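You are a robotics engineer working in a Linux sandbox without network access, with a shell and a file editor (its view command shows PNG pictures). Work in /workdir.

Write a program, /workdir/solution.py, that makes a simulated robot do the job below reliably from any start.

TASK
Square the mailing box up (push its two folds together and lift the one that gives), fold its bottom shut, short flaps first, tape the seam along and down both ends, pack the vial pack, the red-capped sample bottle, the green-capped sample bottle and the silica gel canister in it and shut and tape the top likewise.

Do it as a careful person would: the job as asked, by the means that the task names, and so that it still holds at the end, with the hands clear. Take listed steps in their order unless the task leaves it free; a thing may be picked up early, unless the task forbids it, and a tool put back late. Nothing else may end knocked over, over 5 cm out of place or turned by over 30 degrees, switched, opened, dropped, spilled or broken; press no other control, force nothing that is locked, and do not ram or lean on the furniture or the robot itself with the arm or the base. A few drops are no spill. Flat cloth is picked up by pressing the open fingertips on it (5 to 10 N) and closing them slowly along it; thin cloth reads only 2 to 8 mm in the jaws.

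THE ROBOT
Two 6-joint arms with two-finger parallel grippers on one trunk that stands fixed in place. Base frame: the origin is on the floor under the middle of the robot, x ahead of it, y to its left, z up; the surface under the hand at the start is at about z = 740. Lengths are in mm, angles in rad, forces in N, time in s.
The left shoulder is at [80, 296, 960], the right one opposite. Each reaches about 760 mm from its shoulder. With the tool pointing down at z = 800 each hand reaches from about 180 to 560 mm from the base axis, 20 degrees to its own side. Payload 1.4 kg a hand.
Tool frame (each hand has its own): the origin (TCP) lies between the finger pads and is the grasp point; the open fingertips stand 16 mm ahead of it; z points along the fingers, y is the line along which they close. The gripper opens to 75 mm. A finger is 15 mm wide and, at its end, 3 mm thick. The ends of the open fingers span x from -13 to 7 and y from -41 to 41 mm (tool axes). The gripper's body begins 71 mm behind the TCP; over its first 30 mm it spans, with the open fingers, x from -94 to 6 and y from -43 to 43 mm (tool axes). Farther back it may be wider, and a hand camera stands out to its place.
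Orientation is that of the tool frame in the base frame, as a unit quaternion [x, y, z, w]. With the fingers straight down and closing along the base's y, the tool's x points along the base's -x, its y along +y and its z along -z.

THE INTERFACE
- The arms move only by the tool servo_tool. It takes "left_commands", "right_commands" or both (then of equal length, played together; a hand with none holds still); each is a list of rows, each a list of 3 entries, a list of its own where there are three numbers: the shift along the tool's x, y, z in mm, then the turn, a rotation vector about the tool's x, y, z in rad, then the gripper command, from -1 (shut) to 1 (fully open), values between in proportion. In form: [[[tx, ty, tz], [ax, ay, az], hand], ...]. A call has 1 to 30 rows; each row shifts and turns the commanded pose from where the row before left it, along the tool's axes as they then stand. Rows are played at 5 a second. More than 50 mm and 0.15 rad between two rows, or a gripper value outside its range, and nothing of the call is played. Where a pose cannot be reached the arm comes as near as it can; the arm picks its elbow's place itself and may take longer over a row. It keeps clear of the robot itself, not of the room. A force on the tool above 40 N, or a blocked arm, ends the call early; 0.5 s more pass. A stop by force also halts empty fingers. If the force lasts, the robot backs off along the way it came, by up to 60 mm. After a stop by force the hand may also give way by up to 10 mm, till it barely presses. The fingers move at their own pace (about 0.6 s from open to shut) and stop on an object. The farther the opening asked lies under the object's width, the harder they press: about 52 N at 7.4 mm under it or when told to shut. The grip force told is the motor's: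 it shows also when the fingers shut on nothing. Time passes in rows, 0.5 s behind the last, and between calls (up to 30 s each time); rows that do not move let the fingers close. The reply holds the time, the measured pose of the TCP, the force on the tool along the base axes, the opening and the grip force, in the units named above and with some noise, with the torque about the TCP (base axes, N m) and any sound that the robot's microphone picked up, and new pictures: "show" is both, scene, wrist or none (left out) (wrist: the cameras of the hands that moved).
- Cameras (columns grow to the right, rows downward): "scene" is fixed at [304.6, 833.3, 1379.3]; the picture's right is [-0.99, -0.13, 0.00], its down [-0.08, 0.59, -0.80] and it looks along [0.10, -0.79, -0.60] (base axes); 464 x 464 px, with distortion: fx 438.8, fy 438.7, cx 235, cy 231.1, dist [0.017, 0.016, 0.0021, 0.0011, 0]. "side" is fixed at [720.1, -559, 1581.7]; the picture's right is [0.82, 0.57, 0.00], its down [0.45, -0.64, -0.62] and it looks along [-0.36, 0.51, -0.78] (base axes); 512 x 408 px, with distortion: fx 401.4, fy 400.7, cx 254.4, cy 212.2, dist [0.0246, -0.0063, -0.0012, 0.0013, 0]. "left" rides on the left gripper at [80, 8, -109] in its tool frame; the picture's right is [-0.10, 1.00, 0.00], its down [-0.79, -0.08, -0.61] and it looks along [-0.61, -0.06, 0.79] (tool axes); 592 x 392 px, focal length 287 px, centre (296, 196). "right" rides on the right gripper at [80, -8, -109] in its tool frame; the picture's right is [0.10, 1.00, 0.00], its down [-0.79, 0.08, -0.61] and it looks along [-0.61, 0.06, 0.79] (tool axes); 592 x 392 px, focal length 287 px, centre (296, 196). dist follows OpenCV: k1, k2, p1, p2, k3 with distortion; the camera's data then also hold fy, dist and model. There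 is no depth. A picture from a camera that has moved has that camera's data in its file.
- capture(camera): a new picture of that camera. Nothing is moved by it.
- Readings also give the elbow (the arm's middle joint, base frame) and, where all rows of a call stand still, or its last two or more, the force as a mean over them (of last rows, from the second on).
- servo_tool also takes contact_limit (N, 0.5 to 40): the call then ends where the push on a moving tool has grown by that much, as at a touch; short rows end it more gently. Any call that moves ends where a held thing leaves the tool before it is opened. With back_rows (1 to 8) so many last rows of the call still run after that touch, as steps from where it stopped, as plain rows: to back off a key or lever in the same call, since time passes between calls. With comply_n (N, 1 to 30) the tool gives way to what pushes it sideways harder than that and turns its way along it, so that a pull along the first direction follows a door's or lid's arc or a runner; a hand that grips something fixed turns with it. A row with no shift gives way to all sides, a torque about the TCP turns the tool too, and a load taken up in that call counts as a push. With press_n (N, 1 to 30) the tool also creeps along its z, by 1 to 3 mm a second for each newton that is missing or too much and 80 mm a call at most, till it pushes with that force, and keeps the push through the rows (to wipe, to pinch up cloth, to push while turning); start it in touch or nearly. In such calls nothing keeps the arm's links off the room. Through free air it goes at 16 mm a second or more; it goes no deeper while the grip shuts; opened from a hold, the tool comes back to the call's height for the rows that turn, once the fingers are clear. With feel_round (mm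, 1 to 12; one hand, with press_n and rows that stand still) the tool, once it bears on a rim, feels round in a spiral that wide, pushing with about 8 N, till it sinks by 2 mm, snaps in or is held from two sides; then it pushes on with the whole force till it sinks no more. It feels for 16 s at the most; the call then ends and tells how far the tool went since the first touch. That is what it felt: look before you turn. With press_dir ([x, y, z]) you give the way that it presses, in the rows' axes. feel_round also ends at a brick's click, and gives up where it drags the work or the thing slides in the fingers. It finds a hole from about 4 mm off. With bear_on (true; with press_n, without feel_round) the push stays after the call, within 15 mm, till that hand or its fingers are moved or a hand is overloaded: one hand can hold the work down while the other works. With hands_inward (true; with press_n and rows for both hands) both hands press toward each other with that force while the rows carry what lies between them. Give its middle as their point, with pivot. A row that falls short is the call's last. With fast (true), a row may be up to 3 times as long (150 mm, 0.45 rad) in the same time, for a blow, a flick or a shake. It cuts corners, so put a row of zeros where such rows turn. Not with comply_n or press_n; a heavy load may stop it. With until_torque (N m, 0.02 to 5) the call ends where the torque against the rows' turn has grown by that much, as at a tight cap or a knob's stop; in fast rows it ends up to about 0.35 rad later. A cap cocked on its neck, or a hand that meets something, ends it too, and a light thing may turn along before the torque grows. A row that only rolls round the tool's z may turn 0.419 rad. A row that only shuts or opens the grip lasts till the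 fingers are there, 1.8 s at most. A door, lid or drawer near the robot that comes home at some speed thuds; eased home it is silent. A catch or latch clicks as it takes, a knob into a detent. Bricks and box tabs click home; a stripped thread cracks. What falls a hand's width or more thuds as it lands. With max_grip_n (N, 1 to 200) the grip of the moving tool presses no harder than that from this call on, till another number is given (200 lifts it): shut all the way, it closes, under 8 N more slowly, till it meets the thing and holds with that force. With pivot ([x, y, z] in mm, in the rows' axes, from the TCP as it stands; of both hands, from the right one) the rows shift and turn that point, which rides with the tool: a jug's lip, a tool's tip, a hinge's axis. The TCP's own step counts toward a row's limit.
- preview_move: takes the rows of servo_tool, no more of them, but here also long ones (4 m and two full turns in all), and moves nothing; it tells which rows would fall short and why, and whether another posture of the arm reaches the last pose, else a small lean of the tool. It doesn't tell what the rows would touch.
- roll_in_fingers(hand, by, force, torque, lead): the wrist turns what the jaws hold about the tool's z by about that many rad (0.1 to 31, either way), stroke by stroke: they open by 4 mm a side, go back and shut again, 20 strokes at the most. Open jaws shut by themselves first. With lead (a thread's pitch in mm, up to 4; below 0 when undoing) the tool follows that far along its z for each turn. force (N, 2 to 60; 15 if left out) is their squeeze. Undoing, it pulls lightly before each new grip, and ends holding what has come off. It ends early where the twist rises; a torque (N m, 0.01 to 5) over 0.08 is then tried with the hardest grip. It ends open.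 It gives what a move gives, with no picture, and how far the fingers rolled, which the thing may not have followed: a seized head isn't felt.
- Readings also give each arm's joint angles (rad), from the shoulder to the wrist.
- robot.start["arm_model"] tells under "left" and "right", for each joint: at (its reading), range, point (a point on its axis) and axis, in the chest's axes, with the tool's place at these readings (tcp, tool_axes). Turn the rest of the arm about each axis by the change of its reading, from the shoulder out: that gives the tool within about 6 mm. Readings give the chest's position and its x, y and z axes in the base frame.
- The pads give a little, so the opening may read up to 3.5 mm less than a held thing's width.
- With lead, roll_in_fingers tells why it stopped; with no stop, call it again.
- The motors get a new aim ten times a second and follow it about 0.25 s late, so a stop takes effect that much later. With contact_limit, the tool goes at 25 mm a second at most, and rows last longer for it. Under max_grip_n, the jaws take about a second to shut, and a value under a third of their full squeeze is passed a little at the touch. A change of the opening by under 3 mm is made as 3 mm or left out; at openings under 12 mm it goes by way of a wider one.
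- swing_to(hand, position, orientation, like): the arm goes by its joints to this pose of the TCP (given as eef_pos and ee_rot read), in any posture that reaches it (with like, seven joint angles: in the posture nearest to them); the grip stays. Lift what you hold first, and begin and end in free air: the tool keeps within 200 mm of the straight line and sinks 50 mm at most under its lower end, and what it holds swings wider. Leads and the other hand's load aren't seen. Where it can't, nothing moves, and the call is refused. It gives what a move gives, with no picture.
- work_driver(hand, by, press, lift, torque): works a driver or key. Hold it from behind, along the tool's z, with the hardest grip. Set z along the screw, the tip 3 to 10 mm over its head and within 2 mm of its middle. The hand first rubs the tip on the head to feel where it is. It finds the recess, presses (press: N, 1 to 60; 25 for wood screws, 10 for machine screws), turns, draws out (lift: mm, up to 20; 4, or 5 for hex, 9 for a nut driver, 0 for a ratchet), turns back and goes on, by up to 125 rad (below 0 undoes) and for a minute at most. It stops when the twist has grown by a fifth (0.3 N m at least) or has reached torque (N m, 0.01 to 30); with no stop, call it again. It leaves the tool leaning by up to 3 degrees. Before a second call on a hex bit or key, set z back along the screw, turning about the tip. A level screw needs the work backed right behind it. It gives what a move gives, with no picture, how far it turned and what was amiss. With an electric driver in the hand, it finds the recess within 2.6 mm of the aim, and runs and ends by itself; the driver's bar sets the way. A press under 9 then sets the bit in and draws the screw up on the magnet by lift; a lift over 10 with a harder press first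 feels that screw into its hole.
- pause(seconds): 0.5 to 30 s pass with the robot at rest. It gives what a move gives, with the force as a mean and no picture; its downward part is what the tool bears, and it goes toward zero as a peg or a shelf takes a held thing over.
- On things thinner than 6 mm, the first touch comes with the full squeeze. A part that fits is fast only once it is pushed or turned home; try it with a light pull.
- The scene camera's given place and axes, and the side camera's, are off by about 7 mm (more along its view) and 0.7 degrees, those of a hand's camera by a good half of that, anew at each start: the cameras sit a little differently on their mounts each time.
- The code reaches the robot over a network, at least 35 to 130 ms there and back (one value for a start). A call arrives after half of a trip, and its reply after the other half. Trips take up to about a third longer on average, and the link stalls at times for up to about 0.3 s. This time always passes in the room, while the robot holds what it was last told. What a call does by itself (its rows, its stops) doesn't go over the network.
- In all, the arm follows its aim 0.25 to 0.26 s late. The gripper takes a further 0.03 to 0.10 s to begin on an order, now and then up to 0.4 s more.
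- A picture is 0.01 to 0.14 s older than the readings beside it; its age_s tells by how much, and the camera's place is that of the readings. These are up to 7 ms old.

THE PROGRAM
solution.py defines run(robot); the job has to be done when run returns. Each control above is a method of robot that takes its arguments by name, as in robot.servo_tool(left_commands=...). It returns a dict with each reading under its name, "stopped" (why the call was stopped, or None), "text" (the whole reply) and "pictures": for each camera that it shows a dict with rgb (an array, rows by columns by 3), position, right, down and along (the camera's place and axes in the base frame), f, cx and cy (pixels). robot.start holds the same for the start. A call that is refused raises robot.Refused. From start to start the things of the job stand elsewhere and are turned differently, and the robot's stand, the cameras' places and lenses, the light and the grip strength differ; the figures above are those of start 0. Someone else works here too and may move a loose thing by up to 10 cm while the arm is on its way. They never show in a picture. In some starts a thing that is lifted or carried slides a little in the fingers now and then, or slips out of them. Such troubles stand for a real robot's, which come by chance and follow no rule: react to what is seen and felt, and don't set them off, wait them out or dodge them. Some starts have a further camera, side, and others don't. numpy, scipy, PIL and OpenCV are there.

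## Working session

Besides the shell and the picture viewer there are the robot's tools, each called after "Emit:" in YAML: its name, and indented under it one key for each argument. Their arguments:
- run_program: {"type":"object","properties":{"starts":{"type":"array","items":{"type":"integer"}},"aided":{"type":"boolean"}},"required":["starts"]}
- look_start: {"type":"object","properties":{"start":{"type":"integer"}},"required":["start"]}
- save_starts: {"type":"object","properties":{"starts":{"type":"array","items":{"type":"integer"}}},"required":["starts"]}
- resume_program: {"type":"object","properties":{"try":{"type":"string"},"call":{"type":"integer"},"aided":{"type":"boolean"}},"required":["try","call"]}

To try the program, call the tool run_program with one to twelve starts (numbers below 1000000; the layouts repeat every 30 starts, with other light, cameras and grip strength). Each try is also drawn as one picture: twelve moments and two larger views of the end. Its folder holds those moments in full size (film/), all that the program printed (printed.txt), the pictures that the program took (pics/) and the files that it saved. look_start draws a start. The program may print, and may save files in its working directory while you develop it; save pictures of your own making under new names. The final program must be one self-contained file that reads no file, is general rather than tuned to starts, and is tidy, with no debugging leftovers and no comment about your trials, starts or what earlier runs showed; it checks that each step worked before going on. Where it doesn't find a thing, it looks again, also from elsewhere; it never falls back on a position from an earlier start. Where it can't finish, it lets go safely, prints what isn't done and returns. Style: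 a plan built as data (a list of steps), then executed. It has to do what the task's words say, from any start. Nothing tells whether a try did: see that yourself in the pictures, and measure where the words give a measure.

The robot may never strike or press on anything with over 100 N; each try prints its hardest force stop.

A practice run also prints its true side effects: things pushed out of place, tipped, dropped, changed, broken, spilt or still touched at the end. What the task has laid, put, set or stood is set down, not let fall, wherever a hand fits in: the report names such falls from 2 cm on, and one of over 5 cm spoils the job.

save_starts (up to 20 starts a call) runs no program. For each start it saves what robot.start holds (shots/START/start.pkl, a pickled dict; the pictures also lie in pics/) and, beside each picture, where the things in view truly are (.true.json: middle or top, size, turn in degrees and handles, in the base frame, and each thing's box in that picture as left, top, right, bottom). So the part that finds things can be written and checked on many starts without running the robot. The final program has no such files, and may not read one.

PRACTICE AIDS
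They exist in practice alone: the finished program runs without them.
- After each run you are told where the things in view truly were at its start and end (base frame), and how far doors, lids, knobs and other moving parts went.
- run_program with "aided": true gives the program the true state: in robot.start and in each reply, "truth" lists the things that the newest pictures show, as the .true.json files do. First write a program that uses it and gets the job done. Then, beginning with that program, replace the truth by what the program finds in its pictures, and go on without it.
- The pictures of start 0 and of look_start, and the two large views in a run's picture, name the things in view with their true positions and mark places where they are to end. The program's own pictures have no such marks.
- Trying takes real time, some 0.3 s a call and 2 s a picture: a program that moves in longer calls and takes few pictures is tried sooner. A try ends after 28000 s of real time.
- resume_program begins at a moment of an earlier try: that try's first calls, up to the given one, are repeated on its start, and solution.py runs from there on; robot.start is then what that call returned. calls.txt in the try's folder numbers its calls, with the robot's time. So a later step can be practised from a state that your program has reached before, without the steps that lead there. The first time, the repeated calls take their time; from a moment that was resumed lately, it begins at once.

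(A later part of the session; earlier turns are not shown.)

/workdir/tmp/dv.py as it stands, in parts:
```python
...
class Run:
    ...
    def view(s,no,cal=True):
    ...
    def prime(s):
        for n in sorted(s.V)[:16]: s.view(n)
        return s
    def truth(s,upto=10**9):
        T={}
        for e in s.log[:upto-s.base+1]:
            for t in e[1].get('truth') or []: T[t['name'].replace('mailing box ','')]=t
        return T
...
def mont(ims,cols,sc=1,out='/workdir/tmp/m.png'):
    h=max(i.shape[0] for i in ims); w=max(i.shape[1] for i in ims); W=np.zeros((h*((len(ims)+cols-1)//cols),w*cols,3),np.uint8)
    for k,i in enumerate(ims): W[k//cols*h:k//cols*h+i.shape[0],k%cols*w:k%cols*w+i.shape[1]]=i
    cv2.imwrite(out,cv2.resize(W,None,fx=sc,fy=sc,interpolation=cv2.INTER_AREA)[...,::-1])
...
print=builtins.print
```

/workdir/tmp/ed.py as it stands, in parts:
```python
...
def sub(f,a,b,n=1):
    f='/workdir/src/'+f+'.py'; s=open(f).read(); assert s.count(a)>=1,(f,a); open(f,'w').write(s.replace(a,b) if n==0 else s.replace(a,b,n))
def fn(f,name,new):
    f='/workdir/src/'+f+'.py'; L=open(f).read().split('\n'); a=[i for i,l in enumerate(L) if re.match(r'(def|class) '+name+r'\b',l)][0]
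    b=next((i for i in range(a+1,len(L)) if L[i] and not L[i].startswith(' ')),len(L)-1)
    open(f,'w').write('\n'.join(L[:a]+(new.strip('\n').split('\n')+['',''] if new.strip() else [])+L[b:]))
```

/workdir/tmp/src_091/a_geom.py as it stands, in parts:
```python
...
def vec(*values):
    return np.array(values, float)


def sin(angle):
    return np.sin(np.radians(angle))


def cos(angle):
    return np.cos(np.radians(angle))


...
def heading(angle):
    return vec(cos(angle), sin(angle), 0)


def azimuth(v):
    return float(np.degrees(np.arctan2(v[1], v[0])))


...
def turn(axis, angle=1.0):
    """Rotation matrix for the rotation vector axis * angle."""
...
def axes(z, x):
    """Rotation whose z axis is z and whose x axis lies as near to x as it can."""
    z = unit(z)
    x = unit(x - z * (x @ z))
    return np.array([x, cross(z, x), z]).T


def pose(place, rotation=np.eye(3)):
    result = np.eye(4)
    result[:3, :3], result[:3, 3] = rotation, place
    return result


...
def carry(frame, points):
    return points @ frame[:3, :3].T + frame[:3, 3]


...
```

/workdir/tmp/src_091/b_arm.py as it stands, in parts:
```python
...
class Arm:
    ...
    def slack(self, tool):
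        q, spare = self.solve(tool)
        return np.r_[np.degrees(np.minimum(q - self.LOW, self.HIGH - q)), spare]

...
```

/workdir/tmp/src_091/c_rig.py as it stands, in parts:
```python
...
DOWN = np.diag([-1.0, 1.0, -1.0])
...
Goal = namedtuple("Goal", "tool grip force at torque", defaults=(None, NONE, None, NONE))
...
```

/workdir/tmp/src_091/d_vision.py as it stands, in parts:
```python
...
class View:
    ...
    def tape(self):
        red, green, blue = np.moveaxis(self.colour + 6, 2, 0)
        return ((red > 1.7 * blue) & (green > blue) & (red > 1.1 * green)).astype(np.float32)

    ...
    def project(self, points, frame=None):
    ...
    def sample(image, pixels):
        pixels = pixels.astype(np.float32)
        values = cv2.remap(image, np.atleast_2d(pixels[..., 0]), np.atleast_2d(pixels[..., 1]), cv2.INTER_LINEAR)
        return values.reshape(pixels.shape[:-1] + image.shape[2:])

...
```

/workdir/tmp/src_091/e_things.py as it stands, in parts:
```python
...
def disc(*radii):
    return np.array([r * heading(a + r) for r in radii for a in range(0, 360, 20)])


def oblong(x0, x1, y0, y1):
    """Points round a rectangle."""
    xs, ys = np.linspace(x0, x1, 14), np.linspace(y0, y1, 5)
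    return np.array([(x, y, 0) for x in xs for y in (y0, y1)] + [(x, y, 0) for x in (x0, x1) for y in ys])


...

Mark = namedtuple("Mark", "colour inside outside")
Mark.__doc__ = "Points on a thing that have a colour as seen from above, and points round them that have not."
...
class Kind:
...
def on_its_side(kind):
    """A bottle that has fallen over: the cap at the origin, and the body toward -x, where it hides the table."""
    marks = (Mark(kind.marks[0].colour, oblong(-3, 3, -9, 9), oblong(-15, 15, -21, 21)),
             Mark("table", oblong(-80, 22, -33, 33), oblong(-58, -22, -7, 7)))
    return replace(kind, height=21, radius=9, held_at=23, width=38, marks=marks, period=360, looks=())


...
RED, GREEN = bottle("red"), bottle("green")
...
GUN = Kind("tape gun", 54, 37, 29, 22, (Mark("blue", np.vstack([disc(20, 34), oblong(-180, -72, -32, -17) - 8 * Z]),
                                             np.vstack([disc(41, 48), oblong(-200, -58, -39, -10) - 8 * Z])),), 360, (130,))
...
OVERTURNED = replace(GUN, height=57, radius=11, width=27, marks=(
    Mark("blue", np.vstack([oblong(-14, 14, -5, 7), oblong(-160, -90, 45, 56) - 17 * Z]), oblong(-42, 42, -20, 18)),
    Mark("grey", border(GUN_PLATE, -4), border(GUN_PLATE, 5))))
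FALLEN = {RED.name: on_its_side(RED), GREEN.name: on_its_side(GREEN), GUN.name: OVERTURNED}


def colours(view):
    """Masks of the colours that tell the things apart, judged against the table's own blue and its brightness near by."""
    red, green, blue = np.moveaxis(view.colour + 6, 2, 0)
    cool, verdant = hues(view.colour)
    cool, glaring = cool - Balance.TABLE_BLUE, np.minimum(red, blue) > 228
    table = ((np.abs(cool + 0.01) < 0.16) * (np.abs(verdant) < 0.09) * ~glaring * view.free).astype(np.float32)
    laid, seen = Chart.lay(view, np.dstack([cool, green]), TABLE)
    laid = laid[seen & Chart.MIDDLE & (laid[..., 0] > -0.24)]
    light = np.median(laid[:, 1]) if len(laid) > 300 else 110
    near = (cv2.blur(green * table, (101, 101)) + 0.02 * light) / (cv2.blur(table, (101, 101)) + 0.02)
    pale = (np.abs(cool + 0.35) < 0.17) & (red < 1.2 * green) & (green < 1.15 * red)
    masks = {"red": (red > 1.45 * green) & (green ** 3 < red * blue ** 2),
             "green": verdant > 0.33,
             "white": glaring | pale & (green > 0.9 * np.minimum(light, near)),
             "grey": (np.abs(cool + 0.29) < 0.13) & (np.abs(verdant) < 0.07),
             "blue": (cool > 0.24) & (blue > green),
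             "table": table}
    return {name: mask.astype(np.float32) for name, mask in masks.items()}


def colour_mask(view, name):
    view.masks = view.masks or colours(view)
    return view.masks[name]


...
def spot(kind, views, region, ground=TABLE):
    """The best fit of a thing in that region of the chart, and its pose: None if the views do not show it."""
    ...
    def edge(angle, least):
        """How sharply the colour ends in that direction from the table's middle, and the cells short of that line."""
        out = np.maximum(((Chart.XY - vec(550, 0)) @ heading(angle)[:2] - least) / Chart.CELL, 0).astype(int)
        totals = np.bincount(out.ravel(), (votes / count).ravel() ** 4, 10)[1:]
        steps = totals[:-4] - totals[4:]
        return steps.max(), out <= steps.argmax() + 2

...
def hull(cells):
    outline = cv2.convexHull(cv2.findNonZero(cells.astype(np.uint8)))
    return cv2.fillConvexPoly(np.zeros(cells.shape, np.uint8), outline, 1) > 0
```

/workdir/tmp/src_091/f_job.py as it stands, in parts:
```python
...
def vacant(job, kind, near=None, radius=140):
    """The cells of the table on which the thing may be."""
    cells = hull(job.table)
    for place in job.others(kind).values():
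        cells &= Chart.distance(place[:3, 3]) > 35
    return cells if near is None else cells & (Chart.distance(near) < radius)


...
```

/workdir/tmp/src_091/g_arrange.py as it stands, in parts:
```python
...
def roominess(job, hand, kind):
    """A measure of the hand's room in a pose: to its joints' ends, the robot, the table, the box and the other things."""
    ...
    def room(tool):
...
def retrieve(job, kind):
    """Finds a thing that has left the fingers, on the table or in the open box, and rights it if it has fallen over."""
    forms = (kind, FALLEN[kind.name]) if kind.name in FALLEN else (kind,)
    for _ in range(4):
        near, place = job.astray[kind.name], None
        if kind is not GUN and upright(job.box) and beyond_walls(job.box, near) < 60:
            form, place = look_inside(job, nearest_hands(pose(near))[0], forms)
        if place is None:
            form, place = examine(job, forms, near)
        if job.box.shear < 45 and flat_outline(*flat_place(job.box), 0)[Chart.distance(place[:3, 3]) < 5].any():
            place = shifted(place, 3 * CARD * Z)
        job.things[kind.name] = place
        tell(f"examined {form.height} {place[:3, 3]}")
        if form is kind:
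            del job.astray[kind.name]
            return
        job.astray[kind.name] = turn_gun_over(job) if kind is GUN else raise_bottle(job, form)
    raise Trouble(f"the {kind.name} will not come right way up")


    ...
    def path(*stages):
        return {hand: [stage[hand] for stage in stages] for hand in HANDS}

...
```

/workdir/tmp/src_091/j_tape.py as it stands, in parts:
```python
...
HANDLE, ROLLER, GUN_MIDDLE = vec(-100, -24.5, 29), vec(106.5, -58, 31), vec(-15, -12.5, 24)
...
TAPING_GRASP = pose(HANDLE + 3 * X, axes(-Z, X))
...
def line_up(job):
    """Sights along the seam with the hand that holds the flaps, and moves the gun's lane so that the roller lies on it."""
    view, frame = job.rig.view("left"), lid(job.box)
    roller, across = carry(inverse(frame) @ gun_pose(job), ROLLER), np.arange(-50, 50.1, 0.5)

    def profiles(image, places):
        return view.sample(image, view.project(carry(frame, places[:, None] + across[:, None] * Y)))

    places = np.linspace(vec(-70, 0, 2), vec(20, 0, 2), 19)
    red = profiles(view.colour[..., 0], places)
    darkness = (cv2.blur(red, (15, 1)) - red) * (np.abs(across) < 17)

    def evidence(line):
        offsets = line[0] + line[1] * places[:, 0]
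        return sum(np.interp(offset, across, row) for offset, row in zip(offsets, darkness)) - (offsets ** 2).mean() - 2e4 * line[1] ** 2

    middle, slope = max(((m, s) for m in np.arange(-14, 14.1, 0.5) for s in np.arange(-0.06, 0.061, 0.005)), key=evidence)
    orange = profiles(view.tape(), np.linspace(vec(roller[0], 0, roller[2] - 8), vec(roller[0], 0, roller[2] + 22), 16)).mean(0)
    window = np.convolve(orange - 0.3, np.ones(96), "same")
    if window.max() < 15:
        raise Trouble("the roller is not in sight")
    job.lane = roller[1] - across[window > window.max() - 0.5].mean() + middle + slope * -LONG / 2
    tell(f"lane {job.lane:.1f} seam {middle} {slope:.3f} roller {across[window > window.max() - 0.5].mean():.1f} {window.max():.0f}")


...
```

```bash
cd /workdir && cat src/dev.py; grep -n "def tape" -A8 src/d_vision.py; grep -n "class Chart" -A32 src/d_vision.py; grep -n "def axes" -A8 src/a_geom.py; cat exp/r125.py; cat bd
```

```text
# ================= DEV =================
import pickle, base64, time, traceback
np.set_printoptions(precision=1,suppress=True,linewidth=220)
LOG=[]; SNAP=[]; TR={}; VIEWS=[]; BASE=0; RESUME=None; ONLY=None; UPTO=None; FITS=[]
def _pack(o):
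    if isinstance(o,Spy): return {'__spy':1}
    if isinstance(o,tuple) and hasattr(o,'_fields'): return {'__nt':type(o).__name__,'v':[_pack(x) for x in o]}
    if isinstance(o,set): return set(o)
    if isinstance(o,Kind): return {'__k':o.name}
    if isinstance(o,dict) and 'rgb' in o: return dict(o,rgb=None,__shape=o['rgb'].shape)
    if isinstance(o,dict): return {k:_pack(v) for k,v in o.items() if k not in(('pictures','truth','arm_model') if 'text' in o else ())}
    if isinstance(o,(list,tuple)): return type(o)(_pack(x) for x in o)
    if hasattr(o,'__dict__') and type(o).__name__ in globals(): return {'__c':type(o).__name__,'v':_pack(o.__dict__)}
    return o
def _unpack(o,spy):
    if isinstance(o,dict):
        if '__spy' in o: return spy
        if '__k' in o: return [k for k in (*ITEMS,GUN) if k.name==o['__k']][0]
        if '__shape' in o: return dict(o,rgb=np.zeros(o['__shape'],np.uint8))
        if '__nt' in o: return globals()[o['__nt']](*[_unpack(x,spy) for x in o['v']])
        if o.get('__c')=='Hue': return None
        if '__c' in o:
            x=object.__new__(globals()[o['__c']]); x.__dict__.update(_unpack(o['v'],spy)); return x
        return {k:_unpack(v,spy) for k,v in o.items()}
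    if isinstance(o,(list,tuple)): return type(o)(_unpack(x,spy) for x in o)
    return o
class Spy:
    def __init__(s,r): s._r=r; s.start=r.start; s.Refused=r.Refused; s._take('start',r.start)
    def _take(s,n,r):
        LOG.append((n,{k:v for k,v in r.items() if k not in('pictures','arm_model')},JOB and dict(JOB.rig.aim)))
        for t in r.get('truth') or []: TR[t['name'].replace('mailing box ','')]=dict(t,at=len(LOG))
        if r.get('stopped'): print('  !stop',BASE+len(LOG)-1,r['stopped'][:150])
    def __getattr__(s,n):
        def f(**k):
            try: r=getattr(s._r,n)(**k)
            except s.Refused: LOG.append((n,{},None)); raise
            s._take(n,r); return r
        return f
JOB=None
_view=Rig.view
def _v(self,name):
    v=_view(self,name); v.no=BASE+len(LOG)-1; VIEWS.append((v.no,name,v.reading,self.reply.get(name+'_width'),v.balls,self.eyes.errors.copy())); return v
Rig.view=_v
_fit=Eyes.fit
def _f(self,views,box,loose,*a,**k):
    r=_fit(self,views,box,loose,*a,**k); FITS.append(([getattr(v,'no',0) for v in views],_pack(box),loose,_pack(r.box),r.share,r.counts)); return r
Eyes.fit=_f
def sh(n): return ''.join(w[0] for w in n.split())
def truebox():
    """true frame origin and long axis from the newest truth"""
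    m=TR.get('mailing box'); k=max((TR[n] for n in('back wall','left wall','right wall') if n in TR),key=lambda t:t['at'],default=None)
    if not m or not k: return None
    fl=max((TR[n] for n in('front bottom flap','front top flap','back bottom flap','back top flap') if n in TR),key=lambda t:t['at'])
    z=-vec(*k['axis']) if 0 else vec(*k['axis']); x=heading(m['yaw']) if abs(fl['axis'][2])<.05 else vec(*fl['axis']); return vec(*m['centre']),x,z
def T(tag='',cams=None):
    if JOB is None: return
    for c in (JOB.rig.fixed if cams is None else cams): JOB.rig.view(c)
    tell(tag)
def tell(tag=''):
    b=JOB.box; o=''; t=truebox() if TR else None
    if b is not None:
        o=f"box {b.frame[:3,3].round()} az{azimuth(b.frame[:3,0]):.0f} sh{b.shear:.0f} fl{b.flaps[1].round()}"
        if t:
            w=b.corners()[:4].mean(1)[[0,2]]; e=min((t[0]-x for x in w),key=norm); o+=f" err{e.round()} {wrap(azimuth(t[1])-azimuth(b.frame[:3,0]),180):.1f}"
    print(f"[{BASE+len(LOG)-1} t{JOB.rig.reply['time_s']:.0f}] {tag}",o,' '.join(f"{sh(n)}={t['now']:.0f}" for n,t in TR.items() if 'now' in t and abs(t['now'])>3 and n not in('right wall','back wall')))
def truelid():
    t=truebox(); b=JOB.box
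    if not t: return lid(b)
    x=level(t[1]); x=unit(x)*np.sign(x@b.frame[:3,0]); n=cross(Z,x); c=t[0]-86.75*n*np.sign((t[0]-b.middle)@n)
    ws=[vec(*TR[k]['centre']) for k in('left wall','right wall') if k in TR and TR[k]['at']==TR['mailing box']['at']]
    if ws: c=c+x*np.mean([(w-c)@x-121.75*np.sign((w-c)@x) for w in ws])
    return pose(c+50.5*Z,axes(Z,x))
def gtrue(job):
    from scipy.optimize import least_squares
    t=TR['blue tape gun']; c=vec(*t['centre']); v=vec(*t['handles'][0])-c; G0=gun_pose(job)[:3,:3]
    def res(w):
        G=turn(w)@G0; hz=np.hypot(*G[:2,0])
        return np.r_[(G@vec(-94,-16.8,0)-v)/.5,(np.degrees(np.arccos(G[2,2]))-t['tilt'])/.4,wrap(azimuth(G[:,0])-t['yaw'])*hz/.4,w/3]
    G=turn(least_squares(res,np.zeros(3)+.01).x)@G0; return pose(c+G@vec(35,7.5,-29),G)
GT=[0]
def gtell(job,cmd,roller):
    h=''.join(l[7] for e in LOG[GT[0]:] for l in e[1].get('text','').split('\n') if l.startswith('heard')); GT[0]=len(LOG); o=''
    if 'blue tape gun' in TR:
        g=inverse(truelid())@gtrue(job); o=f"{carry(g,ROLLER).round()} l{np.degrees(np.arctan2(-g[0,0],-g[2,0])):.0f} sk{g[0,2]*57:.0f} ti{g[2,2]*57:.0f}"
    if VERB: print(' ',*[f'{c:.0f}' for c in cmd],roller.round(),o,h)
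VERB=True
def itell(job,kind):
    if TR: f=inverse(truelid()); print('   ',[(k.name[0],carry(f,vec(*TR[k.name]['centre'])).round(),TR[k.name].get('tilt')) for k in ITEMS[:ITEMS.index(kind)+1] if k.name in TR])
def run(robot):
    global JOB
    spy=Spy(robot); first=0; t0=time.time()
    if RESUME: name,st,tr=pickle.loads(base64.b64decode(RESUME)); JOB=_unpack(st,spy); TR.update({k:dict(v,at=0) for k,v in tr.items()}); first=[s.name for s in PLAN].index(name) if name else 0; JOB.rig.eyes.arms=JOB.rig.arms; JOB.rig.__dict__.setdefault('balances',{n:Balance() for n in JOB.rig.pictures}); JOB.__dict__.update({k:v for k,v in dict(loads={},shapes=[],astray={},mirror=0,packed=set()).items() if k not in JOB.__dict__})
    else: JOB=Job(spy)
    steps=PLAN[first:]
    if UPTO: steps=steps[:[UPTO in s.name for s in steps].index(True)+1]
    def wrapstep(s):
        def act(job,*a):
            SNAP.append((BASE+len(LOG)-1,s.name,_pack(job),dict(TR)))
            r=s.act(job,*a); tell(s.name[:22]); return r
        return s._replace(act=act)
    try:
        if ONLY: globals()[ONLY](JOB)
        else: execute(JOB,[wrapstep(s) for s in steps])
        SNAP.append((BASE+len(LOG)-1,PLAN[first+len(steps)].name if first+len(steps)<len(PLAN) and not ONLY else None,_pack(JOB),dict(TR)))
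    except Exception: print(traceback.format_exc()[-900:])
    finally: pickle.dump(dict(log=LOG,snap=SNAP,views=VIEWS,fits=FITS,base=BASE),open('log.pkl','wb')); print('real',round(time.time()-t0),'s',len(VIEWS),'pics')
_out=[]
import builtins
def print(*a,**k):
    l=' '.join(map(str,a)); open('dev.txt','a').write(l+'\n')
    if not l.startswith((' ','[')) or l.startswith('  !'): builtins.print(l[:260])
101:    def tape(self):
102-        red, green, blue = np.moveaxis(self.colour + 6, 2, 0)
103-        return ((red > 1.7 * blue) & (green > blue) & (red > 1.1 * green)).astype(np.float32)
104-
105-    def hide_gripper(self, width):
106-        finger = np.array([(7, -2, 18), (-14, -2, 18), (7, 6, 18), (-14, 6, 18),
107-                           (7, -2, -71), (-96, -2, -71), (7, 30, -71), (-96, 30, -71)], float)
108-        parts = [(finger + Y * width / 2) * vec(1, side, 1) for side in (-1, 1)]
109-        for part in parts + [vec(-44, 0, -100) + CUBE * vec(54, 55, 34)]:
286:class Chart:
287-    """A grid of 5 mm cells on the table, onto which pictures are laid."""
288-    CELL = 5.0
289-    XY = np.stack(np.meshgrid(np.arange(0, 900, CELL), np.arange(-800, 800, CELL), indexing="ij"), -1)
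290-    MIDDLE = (np.abs(XY - vec(470, 0)) < vec(140, 480)).all(-1)
291-
292-    @classmethod
293-    def lay(cls, view, image, height):
294-        """The image's values on the cells at that height, and which of the cells the view sees."""
295-        points = np.dstack([cls.XY, np.full(cls.XY.shape[:2], height)])
296-        return view.sample(image, view.project(points)), view.sees(points[::2, ::2]).repeat(2, 0).repeat(2, 1)
297-
298-    @classmethod
299-    def distance(cls, place):
300-        return np.linalg.norm(cls.XY - place[:2], axis=-1)
301-
302-
303-def spot_flat_box(views):
304-    """Roughly where the flat box lies: the tan patch that best matches its outline."""
305-    layers = [Chart.lay(view, view.tan, TABLE + 10) for view in views]
306-    evidence = sum((2 * tan - 1) * seen for tan, seen in layers) / np.maximum(sum(seen for _, seen in layers), 1)
307-    offsets = np.stack(np.meshgrid(*[np.arange(-280, 281, Chart.CELL)] * 2, indexing="ij"), -1)
308-    best = (0, None)
309-    for angle in range(-180, 0, 5):
310-        beyond = (np.abs(offsets @ turn(Z, angle)[:2, :2]) - vec(205, 136)).max(-1)
311-        scores = cv2.filter2D(evidence, -1, np.select([beyond < 0, beyond < 30], [1.0, -1.0]), borderType=cv2.BORDER_CONSTANT)
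312-        cell = np.unravel_index(scores.argmax(), scores.shape)
313-        if scores[cell] > best[0]:
314-            best = (scores[cell], flat_box(Chart.XY[cell], angle))
315-    if best[0] < 2000:
316-        raise Trouble("the flat box is not in sight")
317-    return best[1]
318-
80:def axes(z, x):
81-    """Rotation whose z axis is z and whose x axis lies as near to x as it can."""
82-    z = unit(z)
83-    x = unit(x - z * (x @ z))
84-    return np.array([x, cross(z, x), z]).T
85-
86-
87-def pose(place, rotation=np.eye(3)):
88-    result = np.eye(4)

BASE=222
def recover(job):
    rig=job.rig; rig.reply=rig.robot.start; rig.lose_aim()
    job.astray[GUN.name]=vec(553,-427,1118)
    first=[True]
    def act(job):
        if first: first.pop(); job.shapes += [with_flaps(job.box, {FAR: far, NEAR: near}) for far in (50, 90) for near in (50, 90)]; job.box=with_flaps(job.box,{FAR:90,NEAR:90}); raise Trouble('slipped')
        SNAP.append((BASE+len(LOG)-1,'bottom: tape the seam',_pack(job),dict(TR))); tell('recovered')
        tape_seam(job,*TAPING_PLACES['bottom'])
    perform(job,Step('gun',act,(),3)); T('end')
_tell=tell
def tell(tag=''):
    t=TR.get('blue tape gun',{}); builtins.print(BASE+len(LOG)-1,tag,t.get('centre'),t.get('yaw'),t.get('tilt'),t.get('handles'),JOB.rig.point('right').round(),JOB.rig.width('right'))
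    if 0 and tag in('hanging','swung','touch','flat'): JOB.rig.view('scene'); JOB.rig.view('right')
#!/usr/bin/env python3
"""bd [final] [run=N[:start] from=namepart|end[#k]] [as=step] [upto=namepart] [x=file only=fn]"""
import sys,glob,pickle,base64,py_compile
A=dict(a.split('=',1) if '=' in a else (a,1) for a in sys.argv[1:])
s=''.join(open(f).read() for f in sorted(glob.glob('/workdir/src/?_*.py')))
if 'final' in A:
    import re
    s=re.sub(r'(?m)^ +[gi]?tell\(.*\n','',s).rstrip()+'\n'
else:
    s+=open('/workdir/src/dev.py').read()
    if 'x' in A: s+=open(A['x']).read()
    if 'only' in A: s+=f"\nONLY={A['only']!r}\n"
    if 'upto' in A: s+=f"\nUPTO={A['upto']!r}\n"
    if 'run' in A:
        r,*st=A['run'].split(':'); d=glob.glob(f"/workdir/runs/{int(r):03d}_"+(f"start{st[0]}" if st else "*"))[0]; L=pickle.load(open(d+'/log.pkl','rb')); f,*k=A['from'].split('#')
        n,name,st,tr=L['snap'][-1] if f=='end' else [x for x in L['snap'] if x[1] and f in x[1]][int(k[0]) if k else 0]
        name=A.get('as',name)
        print('resume',d.split('/')[-1],n,name,'|',open(d+'/calls.txt').read().split('\n')[n-1][:80])
        s+=f"\nRESUME={base64.b64encode(pickle.dumps((name,st,tr)))!r}\nBASE={n}\n"
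open('/workdir/solution.py','w').write(s); py_compile.compile('/workdir/solution.py',doraise=True)
```

```bash
cd /workdir && cat > tmp/t30.py <<'E'
import sys; sys.path.insert(0,'/workdir/tmp')
from dv import *
E=pose(vec(0,-29,55),turn(X,-90)@turn(Z,-21.4))
ims=[]
for r,c,yaw,a in (('92:162',(462,-558),84,200),('92:172',(491,-579),91,474)):
    R=Run(r).prime(); nos=[n for n in sorted(R.V) if n>a and R.V[n][1]=='right'][:3]; print(nos)
    place=pose(vec(*c,740)+35*heading(yaw),turn(Z,yaw)); g=place@E
    for n in nos:
        v=R.view(n); im=cv2.resize(v.rgb,None,fx=3,fy=3,interpolation=cv2.INTER_CUBIC)
        P=np.vstack([disc(55)+4*Z,disc(55)+54*Z,oblong(-185,-60,-35.5,-13.5)+14*Z,oblong(-185,-60,-35.5,-13.5)+44*Z,disc(12)+vec(106.5,-58,6),disc(12)+vec(106.5,-58,56)])
        px=v.project(carry(g,P))*3+1
        for p in px: cv2.circle(im,tuple(p.round().astype(int)),2,(0,255,0),-1)
        m=px.mean(0).astype(int); x0=max(0,m[0]-330); y0=max(0,m[1]-250); ims.append(im[y0:y0+500,x0:x0+660])
        q=v.project(carry(place,np.array([vec(0,0,110),vec(20,10,106),vec(-20,-10,106),vec(-40,0,93),vec(40,0,93)])))
        col=v.sample(v.colour,q)+6; print(n,col.round(),(col[:,0]/col[:,2]).round(1),(col[:,0]/col[:,1]).round(2))
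mont(ims,3,0.75)
E
python3 tmp/t30.py
```

```text
[211, 213, 215]
211 [[195. 125.  47.]
 [170. 106.  40.]
 [187. 119.  45.]
 [161. 102.  41.]
 [107.  68.  33.]] [4.2 4.2 4.2 4.  3.2] [1.6 1.6 1.6 1.6 1.6]
213 [[102.  66.  29.]
 [ 89.  58.  26.]
 [140.  90.  39.]
 [153. 106.  63.]
 [ 52.  35.  16.]] [3.5 3.4 3.6 2.4 3.2] [1.5 1.5 1.6 1.4 1.5]
215 [[201. 129.  50.]
 [180. 114.  48.]
 [198. 129.  56.]
 [189. 132.  78.]
 [ 35.  34.  32.]] [4.  3.7 3.5 2.4 1.1] [1.5 1.6 1.5 1.4 1. ]
[486, 488, 490]
486 [[146.  92.  36.]
 [141.  89.  34.]
 [134.  84.  32.]
 [110.  73.  38.]
 [ 94.  59.  24.]] [4.1 4.1 4.1 2.9 4. ] [1.6 1.6 1.6 1.5 1.6]
488 [[70. 45. 18.]
 [51. 32. 14.]
 [86. 55. 23.]
 [56. 43. 32.]
 [28. 17.  9.]] [3.9 3.6 3.7 1.8 3.2] [1.6 1.6 1.5 1.3 1.6]
490 [[140.  88.  33.]
 [133.  84.  35.]
 [129.  83.  37.]
 [105.  77.  58.]
 [ 45.  43.  42.]] [4.3 3.9 3.5 1.8 1.1] [1.6 1.6 1.6 1.4 1. ]
```

View /workdir/tmp/m.png

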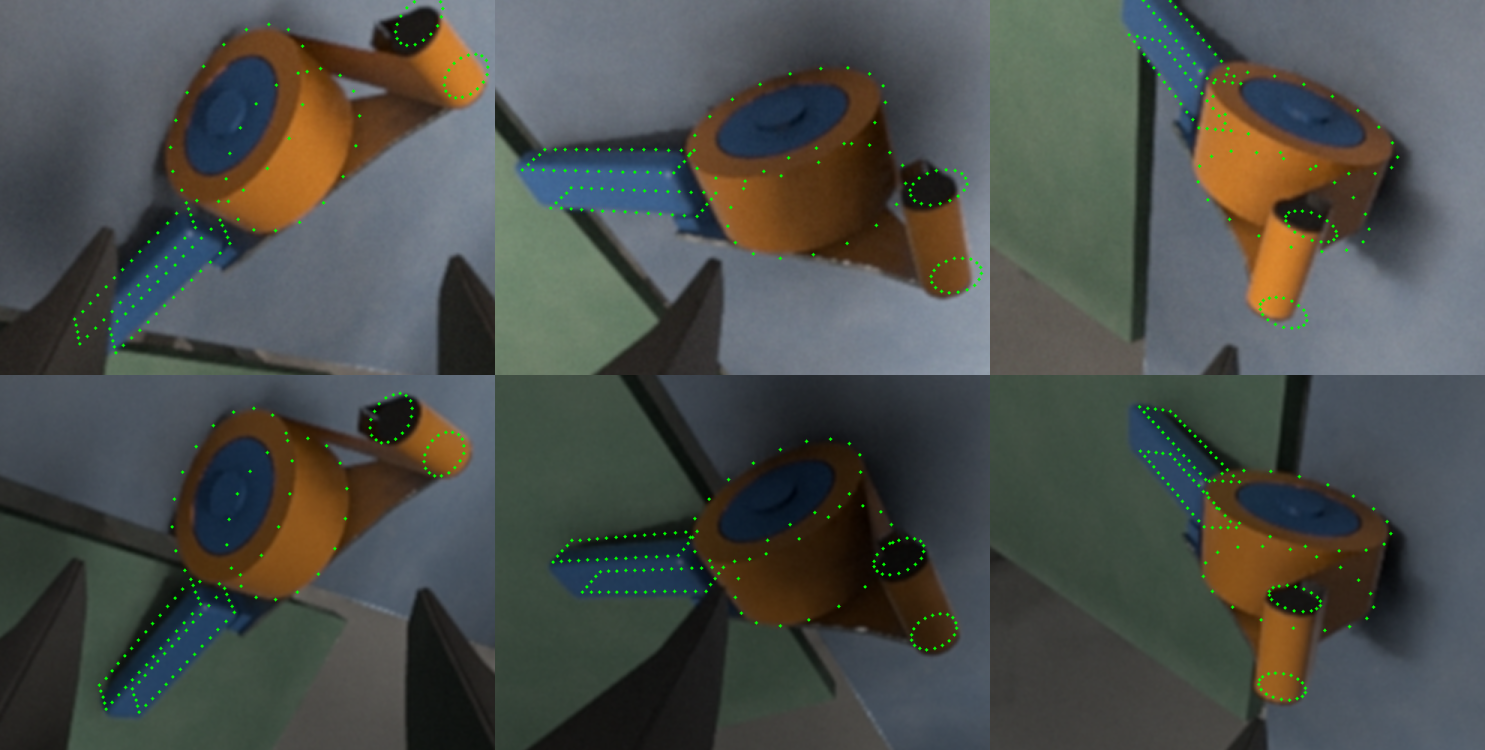

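```bash
cd /workdir && cp -r src tmp/src_092 && cat > tmp/e1.py <<'E'
import sys; sys.path.insert(0,'/workdir/tmp')
from ed import *
sub('e_things','''FALLEN = {RED.name: on_its_side(RED), GREEN.name: on_its_side(GREEN), GUN.name: OVERTURNED}
''','''
# The gun may also stand on its edge: on the rim of its roll, at the origin, and on the end of its handle, toward -x.
ROLL_RIM = np.array([55 * vec(sin(angle), 0, cos(angle) - 1) for angle in range(-45, 46, 9)])
HANDLE_BACK = np.linspace(vec(-160, 0, -86), vec(-70, 0, -51), 12)
ON_EDGE = replace(GUN, height=110, radius=24, held_at=96, width=50, marks=(
    Mark("orange", abreast(np.vstack([ROLL_RIM, vec(78, 0, 48)]), 8, 20), abreast(ROLL_RIM, 31, 40)),
    Mark("blue", abreast(HANDLE_BACK, 4, 10), abreast(HANDLE_BACK, 22, 30))))
FALLEN = {RED.name: (on_its_side(RED),), GREEN.name: (on_its_side(GREEN),), GUN.name: (OVERTURNED, ON_EDGE)}
''')
sub('e_things','''Mark = namedtuple(''','''def abreast(points, *offsets):
    """The points, repeated that far to either side."""
    return np.vstack([points + side * offset * Y for offset in offsets for side in (-1, 1)])


Mark = namedtuple(''')
sub('e_things','''             "table": table}''','''             "orange": (red > 1.7 * blue) & (green > blue) & (red > 1.1 * green),
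             "table": table}''')
sub('d_vision','''    def tape(self):
        red, green, blue = np.moveaxis(self.colour + 6, 2, 0)
        return ((red > 1.7 * blue) & (green > blue) & (red > 1.1 * green)).astype(np.float32)

''','')
sub('j_tape','profiles(view.tape(), ','profiles(colour_mask(view, "orange"), ')
sub('f_job','''    """The cells of the table on which the thing may be."""
    cells = hull(job.table)
''','''    """The cells of the table on which the thing may be. The gun is long enough to lie out over its edge."""
    overhang = 16 if kind.name == GUN.name else 0
    cells = cv2.dilate(hull(job.table).astype(np.uint8), np.ones((3, 3)), iterations=overhang) > 0
''')
sub('g_arrange','''    forms = (kind, FALLEN[kind.name]) if kind.name in FALLEN else (kind,)
''','''    forms = (kind, *FALLEN.get(kind.name, ()))
''')
E
cat tmp/ed.py; python3 tmp/e1.py; grep -n "FALLEN\|\.tape()" src/*.py
cat > tmp/t31.py <<'E'
import sys; sys.path.insert(0,'/workdir/tmp')
from dv import *
for r,a in (('92:162',200),('92:172',474),('91:157',None),('85:125',None),('86:125',None)):
    R=Run(r).prime()
    if a is None:
        st=[i+R.base for i,e in enumerate(R.log) if e[1].get('stopped') and 'left the tool' in e[1]['stopped']]; a=st[0] if st else R.base
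    job=R.job(max([0]+[k for k,s in enumerate(R.snap) if s[0]<=a])); nos=[n for n in sorted(R.V) if n>a and R.V[n][1]=='right'][:4]
    t=R.truth(nos[-2]).get('blue tape gun'); print(r,nos,t['centre'],t['yaw'],t['tilt'])
    for ns in (nos[:3],*[[n] for n in nos]):
        views=[R.view(n) for n in ns]; o=[]
        for form in (GUN,OVERTURNED,ON_EDGE):
            t0=time.time(); f,p=spot(form,views,vacant(job,GUN,vec(*t['centre']),240)); o.append(f"{f:.2f} {None if p is None else (p[:2,3].round(),round(azimuth(p[:3,0])))} {time.time()-t0:.1f}s")
        print('  ',ns,' | '.join(o))
E
python3 tmp/t31.py
```

```text
import re
def sub(f,a,b,n=1):
    f='/workdir/src/'+f+'.py'; s=open(f).read(); assert s.count(a)>=1,(f,a); open(f,'w').write(s.replace(a,b) if n==0 else s.replace(a,b,n))
def fn(f,name,new):
    f='/workdir/src/'+f+'.py'; L=open(f).read().split('\n'); a=[i for i,l in enumerate(L) if re.match(r'(def|class) '+name+r'\b',l)][0]
    b=next((i for i in range(a+1,len(L)) if L[i] and not L[i].startswith(' ')),len(L)-1)
    open(f,'w').write('\n'.join(L[:a]+(new.strip('\n').split('\n')+['',''] if new.strip() else [])+L[b:]))
src/e_things.py:75:FALLEN = {RED.name: (on_its_side(RED),), GREEN.name: (on_its_side(GREEN),), GUN.name: (OVERTURNED, ON_EDGE)}
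src/g_arrange.py:272:    forms = (kind, *FALLEN.get(kind.name, ()))
92:162 [211, 213, 215, 217] [462.0, -558.0, 788.0] 84.0 90
   [211, 213, 215] 0.50 None 2.9s | 0.50 None 5.3s | 0.64 (array([ 457., -545.]), 83) 3.8s
   [211] 0.50 None 1.6s | 0.50 None 2.4s | 0.53 (array([ 454., -532.]), 89) 1.2s
   [213] 0.50 None 1.2s | 0.50 None 2.2s | 0.66 (array([ 459., -524.]), 84) 1.6s
   [215] 0.50 None 1.1s | 0.50 None 2.9s | 0.56 (array([ 458., -524.]), 84) 1.5s
   [217] 0.50 None 1.6s | 0.50 None 2.1s | 0.65 (array([ 457., -525.]), 83) 1.4s
92:172 [486, 488, 490, 492] [491.0, -579.0, 789.0] 91.0 90
   [486, 488, 490] 0.50 None 3.3s | 0.50 None 4.2s | 0.56 (array([ 486., -550.]), 91) 3.7s
   [486] 0.52 (array([ 480., -540.]), 77) 1.5s | 0.50 None 1.7s | 0.51 (array([ 485., -554.]), 95) 1.3s
   [488] 0.50 None 0.7s | 0.50 None 1.2s | 0.52 (array([ 487., -544.]), 91) 1.4s
   [490] 0.50 None 0.9s | 0.50 None 1.4s | 0.58 (array([ 488., -542.]), 92) 1.3s
   [492] 0.50 None 0.7s | 0.50 None 1.7s | 0.61 (array([ 486., -543.]), 90) 1.7s
91:157 [533, 535, 537, 540] [541.0, -504.0, 769.0] 100.0 0
   [533, 535, 537] 0.83 (array([ 525., -471.]), 101) 2.9s | 0.50 None 4.2s | 0.50 None 3.7s
   [533] 0.83 (array([ 525., -470.]), 101) 1.5s | 0.50 None 2.3s | 0.50 None 1.2s
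   [535] 0.71 (array([ 524., -471.]), 101) 1.2s | 0.50 None 1.5s | 0.57 (array([ 509., -460.]), 117) 1.2s
   [537] 0.85 (array([ 524., -472.]), 101) 1.1s | 0.50 None 1.7s | 0.54 (array([ 519., -450.]), 112) 1.6s
   [540] 0.87 (array([ 525., -474.]), 101) 1.3s | 0.50 None 2.2s | 0.50 None 0.4s
85:125 [224, 226, 228, 230] [578.0, -556.0, 767.0] 133.0 176
   [224, 226, 228] 0.50 None 2.4s | 0.91 (array([ 584., -516.]), 133) 2.2s | 0.50 None 2.3s
   [224] 0.50 None 0.1s | 0.50 None 0.3s | 0.50 (array([ 500., -457.]), 146) 1.1s
   [226] 0.50 None 0.4s | 0.93 (array([ 583., -516.]), 133) 0.9s | 0.50 None 0.5s
   [228] 0.50 None 0.3s | 0.84 (array([ 583., -518.]), 133) 1.6s | 0.50 None 1.2s
   [230] 0.50 None 0.1s | 0.50 None 0.1s | 0.50 None 0.2s
86:125 [224, 226, 228, 230] [578.0, -556.0, 767.0] 133.0 176
   [224, 226, 228] 0.50 None 2.7s | 0.91 (array([ 583., -516.]), 133) 2.3s | 0.50 None 3.8s
   [224] 0.50 None 0.1s | 0.50 None 0.4s | 0.50 None 1.0s
   [226] 0.50 None 0.3s | 0.93 (array([ 583., -516.]), 133) 1.2s | 0.50 None 1.2s
   [228] 0.50 None 0.5s | 0.85 (array([ 583., -518.]), 133) 1.3s | 0.50 None 1.9s
   [230] 0.50 None 0.1s | 0.50 None 0.0s | 0.50 None 0.3s
```

```bash
cd /workdir && cat > tmp/e1.py <<'E'
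import sys; sys.path.insert(0,'/workdir/tmp')
from ed import *
s=open('/workdir/src/e_things.py').read()
a=s.index('# The gun may also stand'); b=s.index('FALLEN =')
s=s[:a]+'''# The gun may also stand on its edge: on its roll, at the origin, with the core toward y, and on its handle's end, toward -x.
ROLL_RIM = np.array([55 * vec(sin(angle), 0, cos(angle) - 1) for angle in range(-36, 37, 8)])
HANDLE_LINE = np.linspace(vec(-172, 0, -96), vec(-83, 0, -61), 12)
ON_EDGE = replace(GUN, height=110, radius=24, held_at=96, width=50, marks=(
    Mark("orange", abreast(np.vstack([ROLL_RIM, vec(78, 0, 38)]), -19, -8, 8, 19),
         np.vstack([abreast(ROLL_RIM, -40, -31), abreast(ROLL_RIM * vec(0.6, 0, 0) - 45 * Z, 33, 38)])),
    Mark("blue", abreast(HANDLE_LINE, -10, -4, 4, 10), abreast(HANDLE_LINE, -36, -28, 28, 36))))
'''+s[b:]
open('/workdir/src/e_things.py','w').write(s)
fn('e_things','abreast','''
def abreast(points, *offsets):
    """The points, repeated at these offsets along y."""
    return np.vstack([points + offset * Y for offset in offsets])
''')
E
python3 tmp/e1.py; python3 tmp/t31.py | grep -v "^86" | head -24
```

```text
92:162 [211, 213, 215, 217] [462.0, -558.0, 788.0] 84.0 90
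   [211, 213, 215] 0.50 None 3.0s | 0.50 None 3.3s | 0.87 (array([ 465., -527.]), 84) 3.0s
   [211] 0.50 None 1.3s | 0.50 None 1.5s | 0.70 (array([ 471., -517.]), 83) 1.1s
   [213] 0.50 None 1.1s | 0.50 None 1.5s | 0.90 (array([ 467., -522.]), 83) 1.1s
   [215] 0.50 None 0.9s | 0.50 None 1.4s | 0.78 (array([ 465., -527.]), 84) 1.1s
   [217] 0.50 None 1.1s | 0.50 None 1.5s | 0.86 (array([ 463., -527.]), 84) 1.0s
92:172 [486, 488, 490, 492] [491.0, -579.0, 789.0] 91.0 90
   [486, 488, 490] 0.50 None 2.5s | 0.50 None 3.3s | 0.84 (array([ 495., -544.]), 92) 3.0s
   [486] 0.52 (array([ 480., -540.]), 77) 1.2s | 0.50 None 1.7s | 0.80 (array([ 493., -548.]), 92) 1.3s
   [488] 0.50 None 0.9s | 0.50 None 1.3s | 0.72 (array([ 496., -540.]), 89) 1.2s
   [490] 0.50 None 1.0s | 0.50 None 1.6s | 0.77 (array([ 495., -544.]), 91) 1.3s
   [492] 0.50 None 0.8s | 0.50 None 1.6s | 0.86 (array([ 493., -542.]), 91) 1.4s
91:157 [533, 535, 537, 540] [541.0, -504.0, 769.0] 100.0 0
   [533, 535, 537] 0.83 (array([ 525., -471.]), 101) 2.8s | 0.50 None 3.8s | 0.53 (array([ 507., -504.]), 124) 2.8s
   [533] 0.83 (array([ 525., -470.]), 101) 1.1s | 0.50 None 1.7s | 0.54 (array([ 417., -477.]), -170) 1.1s
   [535] 0.71 (array([ 524., -471.]), 101) 1.4s | 0.50 None 1.8s | 0.56 (array([ 522., -458.]), 115) 1.4s
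   [537] 0.85 (array([ 524., -472.]), 101) 1.2s | 0.50 None 1.8s | 0.60 (array([ 536., -449.]), 106) 1.3s
   [540] 0.87 (array([ 525., -474.]), 101) 1.3s | 0.50 None 1.8s | 0.61 (array([ 538., -449.]), 106) 0.4s
85:125 [224, 226, 228, 230] [578.0, -556.0, 767.0] 133.0 176
   [224, 226, 228] 0.50 None 1.9s | 0.91 (array([ 584., -516.]), 133) 2.0s | 0.50 None 2.1s
   [224] 0.50 None 0.1s | 0.50 None 0.3s | 0.51 (array([ 493., -460.]), 149) 0.8s
   [226] 0.50 None 0.3s | 0.93 (array([ 583., -516.]), 133) 0.9s | 0.50 None 0.6s
   [228] 0.50 None 0.3s | 0.84 (array([ 583., -518.]), 133) 1.3s | 0.50 None 1.1s
   [230] 0.50 None 0.1s | 0.50 None 0.0s | 0.50 None 0.2s
```

```bash
cd /workdir && cat > tmp/t32.py <<'E'
import sys; sys.path.insert(0,'/workdir/tmp')
from dv import *
R=Run('92:172'); job=R.job(); rig=job.rig; room=roominess(job,'right',ON_EDGE)
for x,y,a in ((420,-400,90),(466,-523,84),(490,-544,91),(530,-560,110),(490,-600,90),(560,-520,130),(450,-500,60),(540,-620,100)):
    place=pose(vec(x,y,740),turn(Z,a))
    for way in (X,-X):
        print(x,y,a,way[0],[round(room(place@pose(vec(-15,0,96),axes(-Z*cos(r)-Y*sin(r),way)))) for r in range(0,41,5)])
for x,y,a in ((480,-420,70),(500,-400,70),(510,-400,70),(500,-380,70),(490,-400,60),(510,-410,80)):
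    p=pose(vec(x,y,740),turn(Z,a)); print(x,y,a,rig.slack('right',Goal(p@TAPING_GRASP)),[round(rig.slack('right',Goal(p@pose(HANDLE-5*X,turn(Y,-l)@DOWN)))) for l in (0,10,20,30,40)])
E
python3 tmp/t32.py; sed -n 1,101p src/b_arm.py | grep -n "def slack" -A14
```

```text
420 -400 90 1.0 [25, 25, 25, 25, 25, 25, 25, 25, 25]
420 -400 90 -1.0 [25, 25, 25, 25, 25, 25, 25, 25, 25]
466 -523 84 1.0 [25, 25, 25, 25, 25, 25, 25, 25, 25]
466 -523 84 -1.0 [17, 16, 14, 13, 13, 13, 13, 15, 16]
490 -544 91 1.0 [-52, -2, 25, 25, 25, 25, 25, 25, 25]
490 -544 91 -1.0 [-8, -10, -11, -12, -13, -13, -12, -11, -9]
530 -560 110 1.0 [-217, -180, -143, -106, -71, -37, -3, 25, 25]
530 -560 110 -1.0 [-65, -69, -71, -73, -75, -76, -76, -75, -73]
490 -600 90 1.0 [-148, -101, -53, -6, 25, 25, 25, 25, 25]
490 -600 90 -1.0 [-21, -24, -26, -27, -27, -27, -27, -25, -23]
560 -520 130 1.0 [-268, -243, -219, -196, -174, -154, -134, -116, -99]
560 -520 130 -1.0 [-112, -116, -120, -123, -125, -128, -129, -131, -131]
450 -500 60 1.0 [25, 25, 25, 25, 25, 25, 25, 25, 25]
450 -500 60 -1.0 [25, 25, 25, 25, 25, 25, 25, 25, 25]
540 -620 100 1.0 [-322, -280, -239, -198, -157, -118, -80, -43, -7]
540 -620 100 -1.0 [-142, -96, -54, -56, -57, -57, -56, -54, -52]
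480 -420 70 32.71439306545174 [21, 18, 13, 9, 3]
500 -400 70 31.073694630869895 [25, 21, 17, 12, 7]
510 -400 70 28.785116961019664 [25, 21, 17, 13, 7]
500 -380 70 33.35835204697071 [27, 23, 19, 15, 9]
490 -400 60 32.448208344133505 [34, 30, 26, 22, 17]
510 -410 80 14.344386800917619 [14, 11, 7, -5, -20]
53:    def slack(self, tool):
54-        q, spare = self.solve(tool)
55-        return np.r_[np.degrees(np.minimum(q - self.LOW, self.HIGH - q)), spare]
56-
57-    def reachable(self, tool, least=2.5):
58-        """The nearest pose that keeps a little way from the joints' ends."""
59-        weights = vec(1, 1, 1, 1.15, 1.15, 1.15)
60-        for _ in range(25):
61-            slack = self.slack(tool)
62-            worst = int(np.argmin(slack))
63-            if slack[worst] >= least - 0.05:
64-                break
65-            slope = vec(*[self.slack(tool @ nudge(e * weights * 0.01))[worst] - slack[worst] for e in np.eye(6)]) / 0.01
66-            step = slope * (least - slack[worst]) / (slope @ slope + 1e-6)
67-            tool = tool @ nudge(step * weights * min(1, 15 / (norm(step) + 1e-9)))
```

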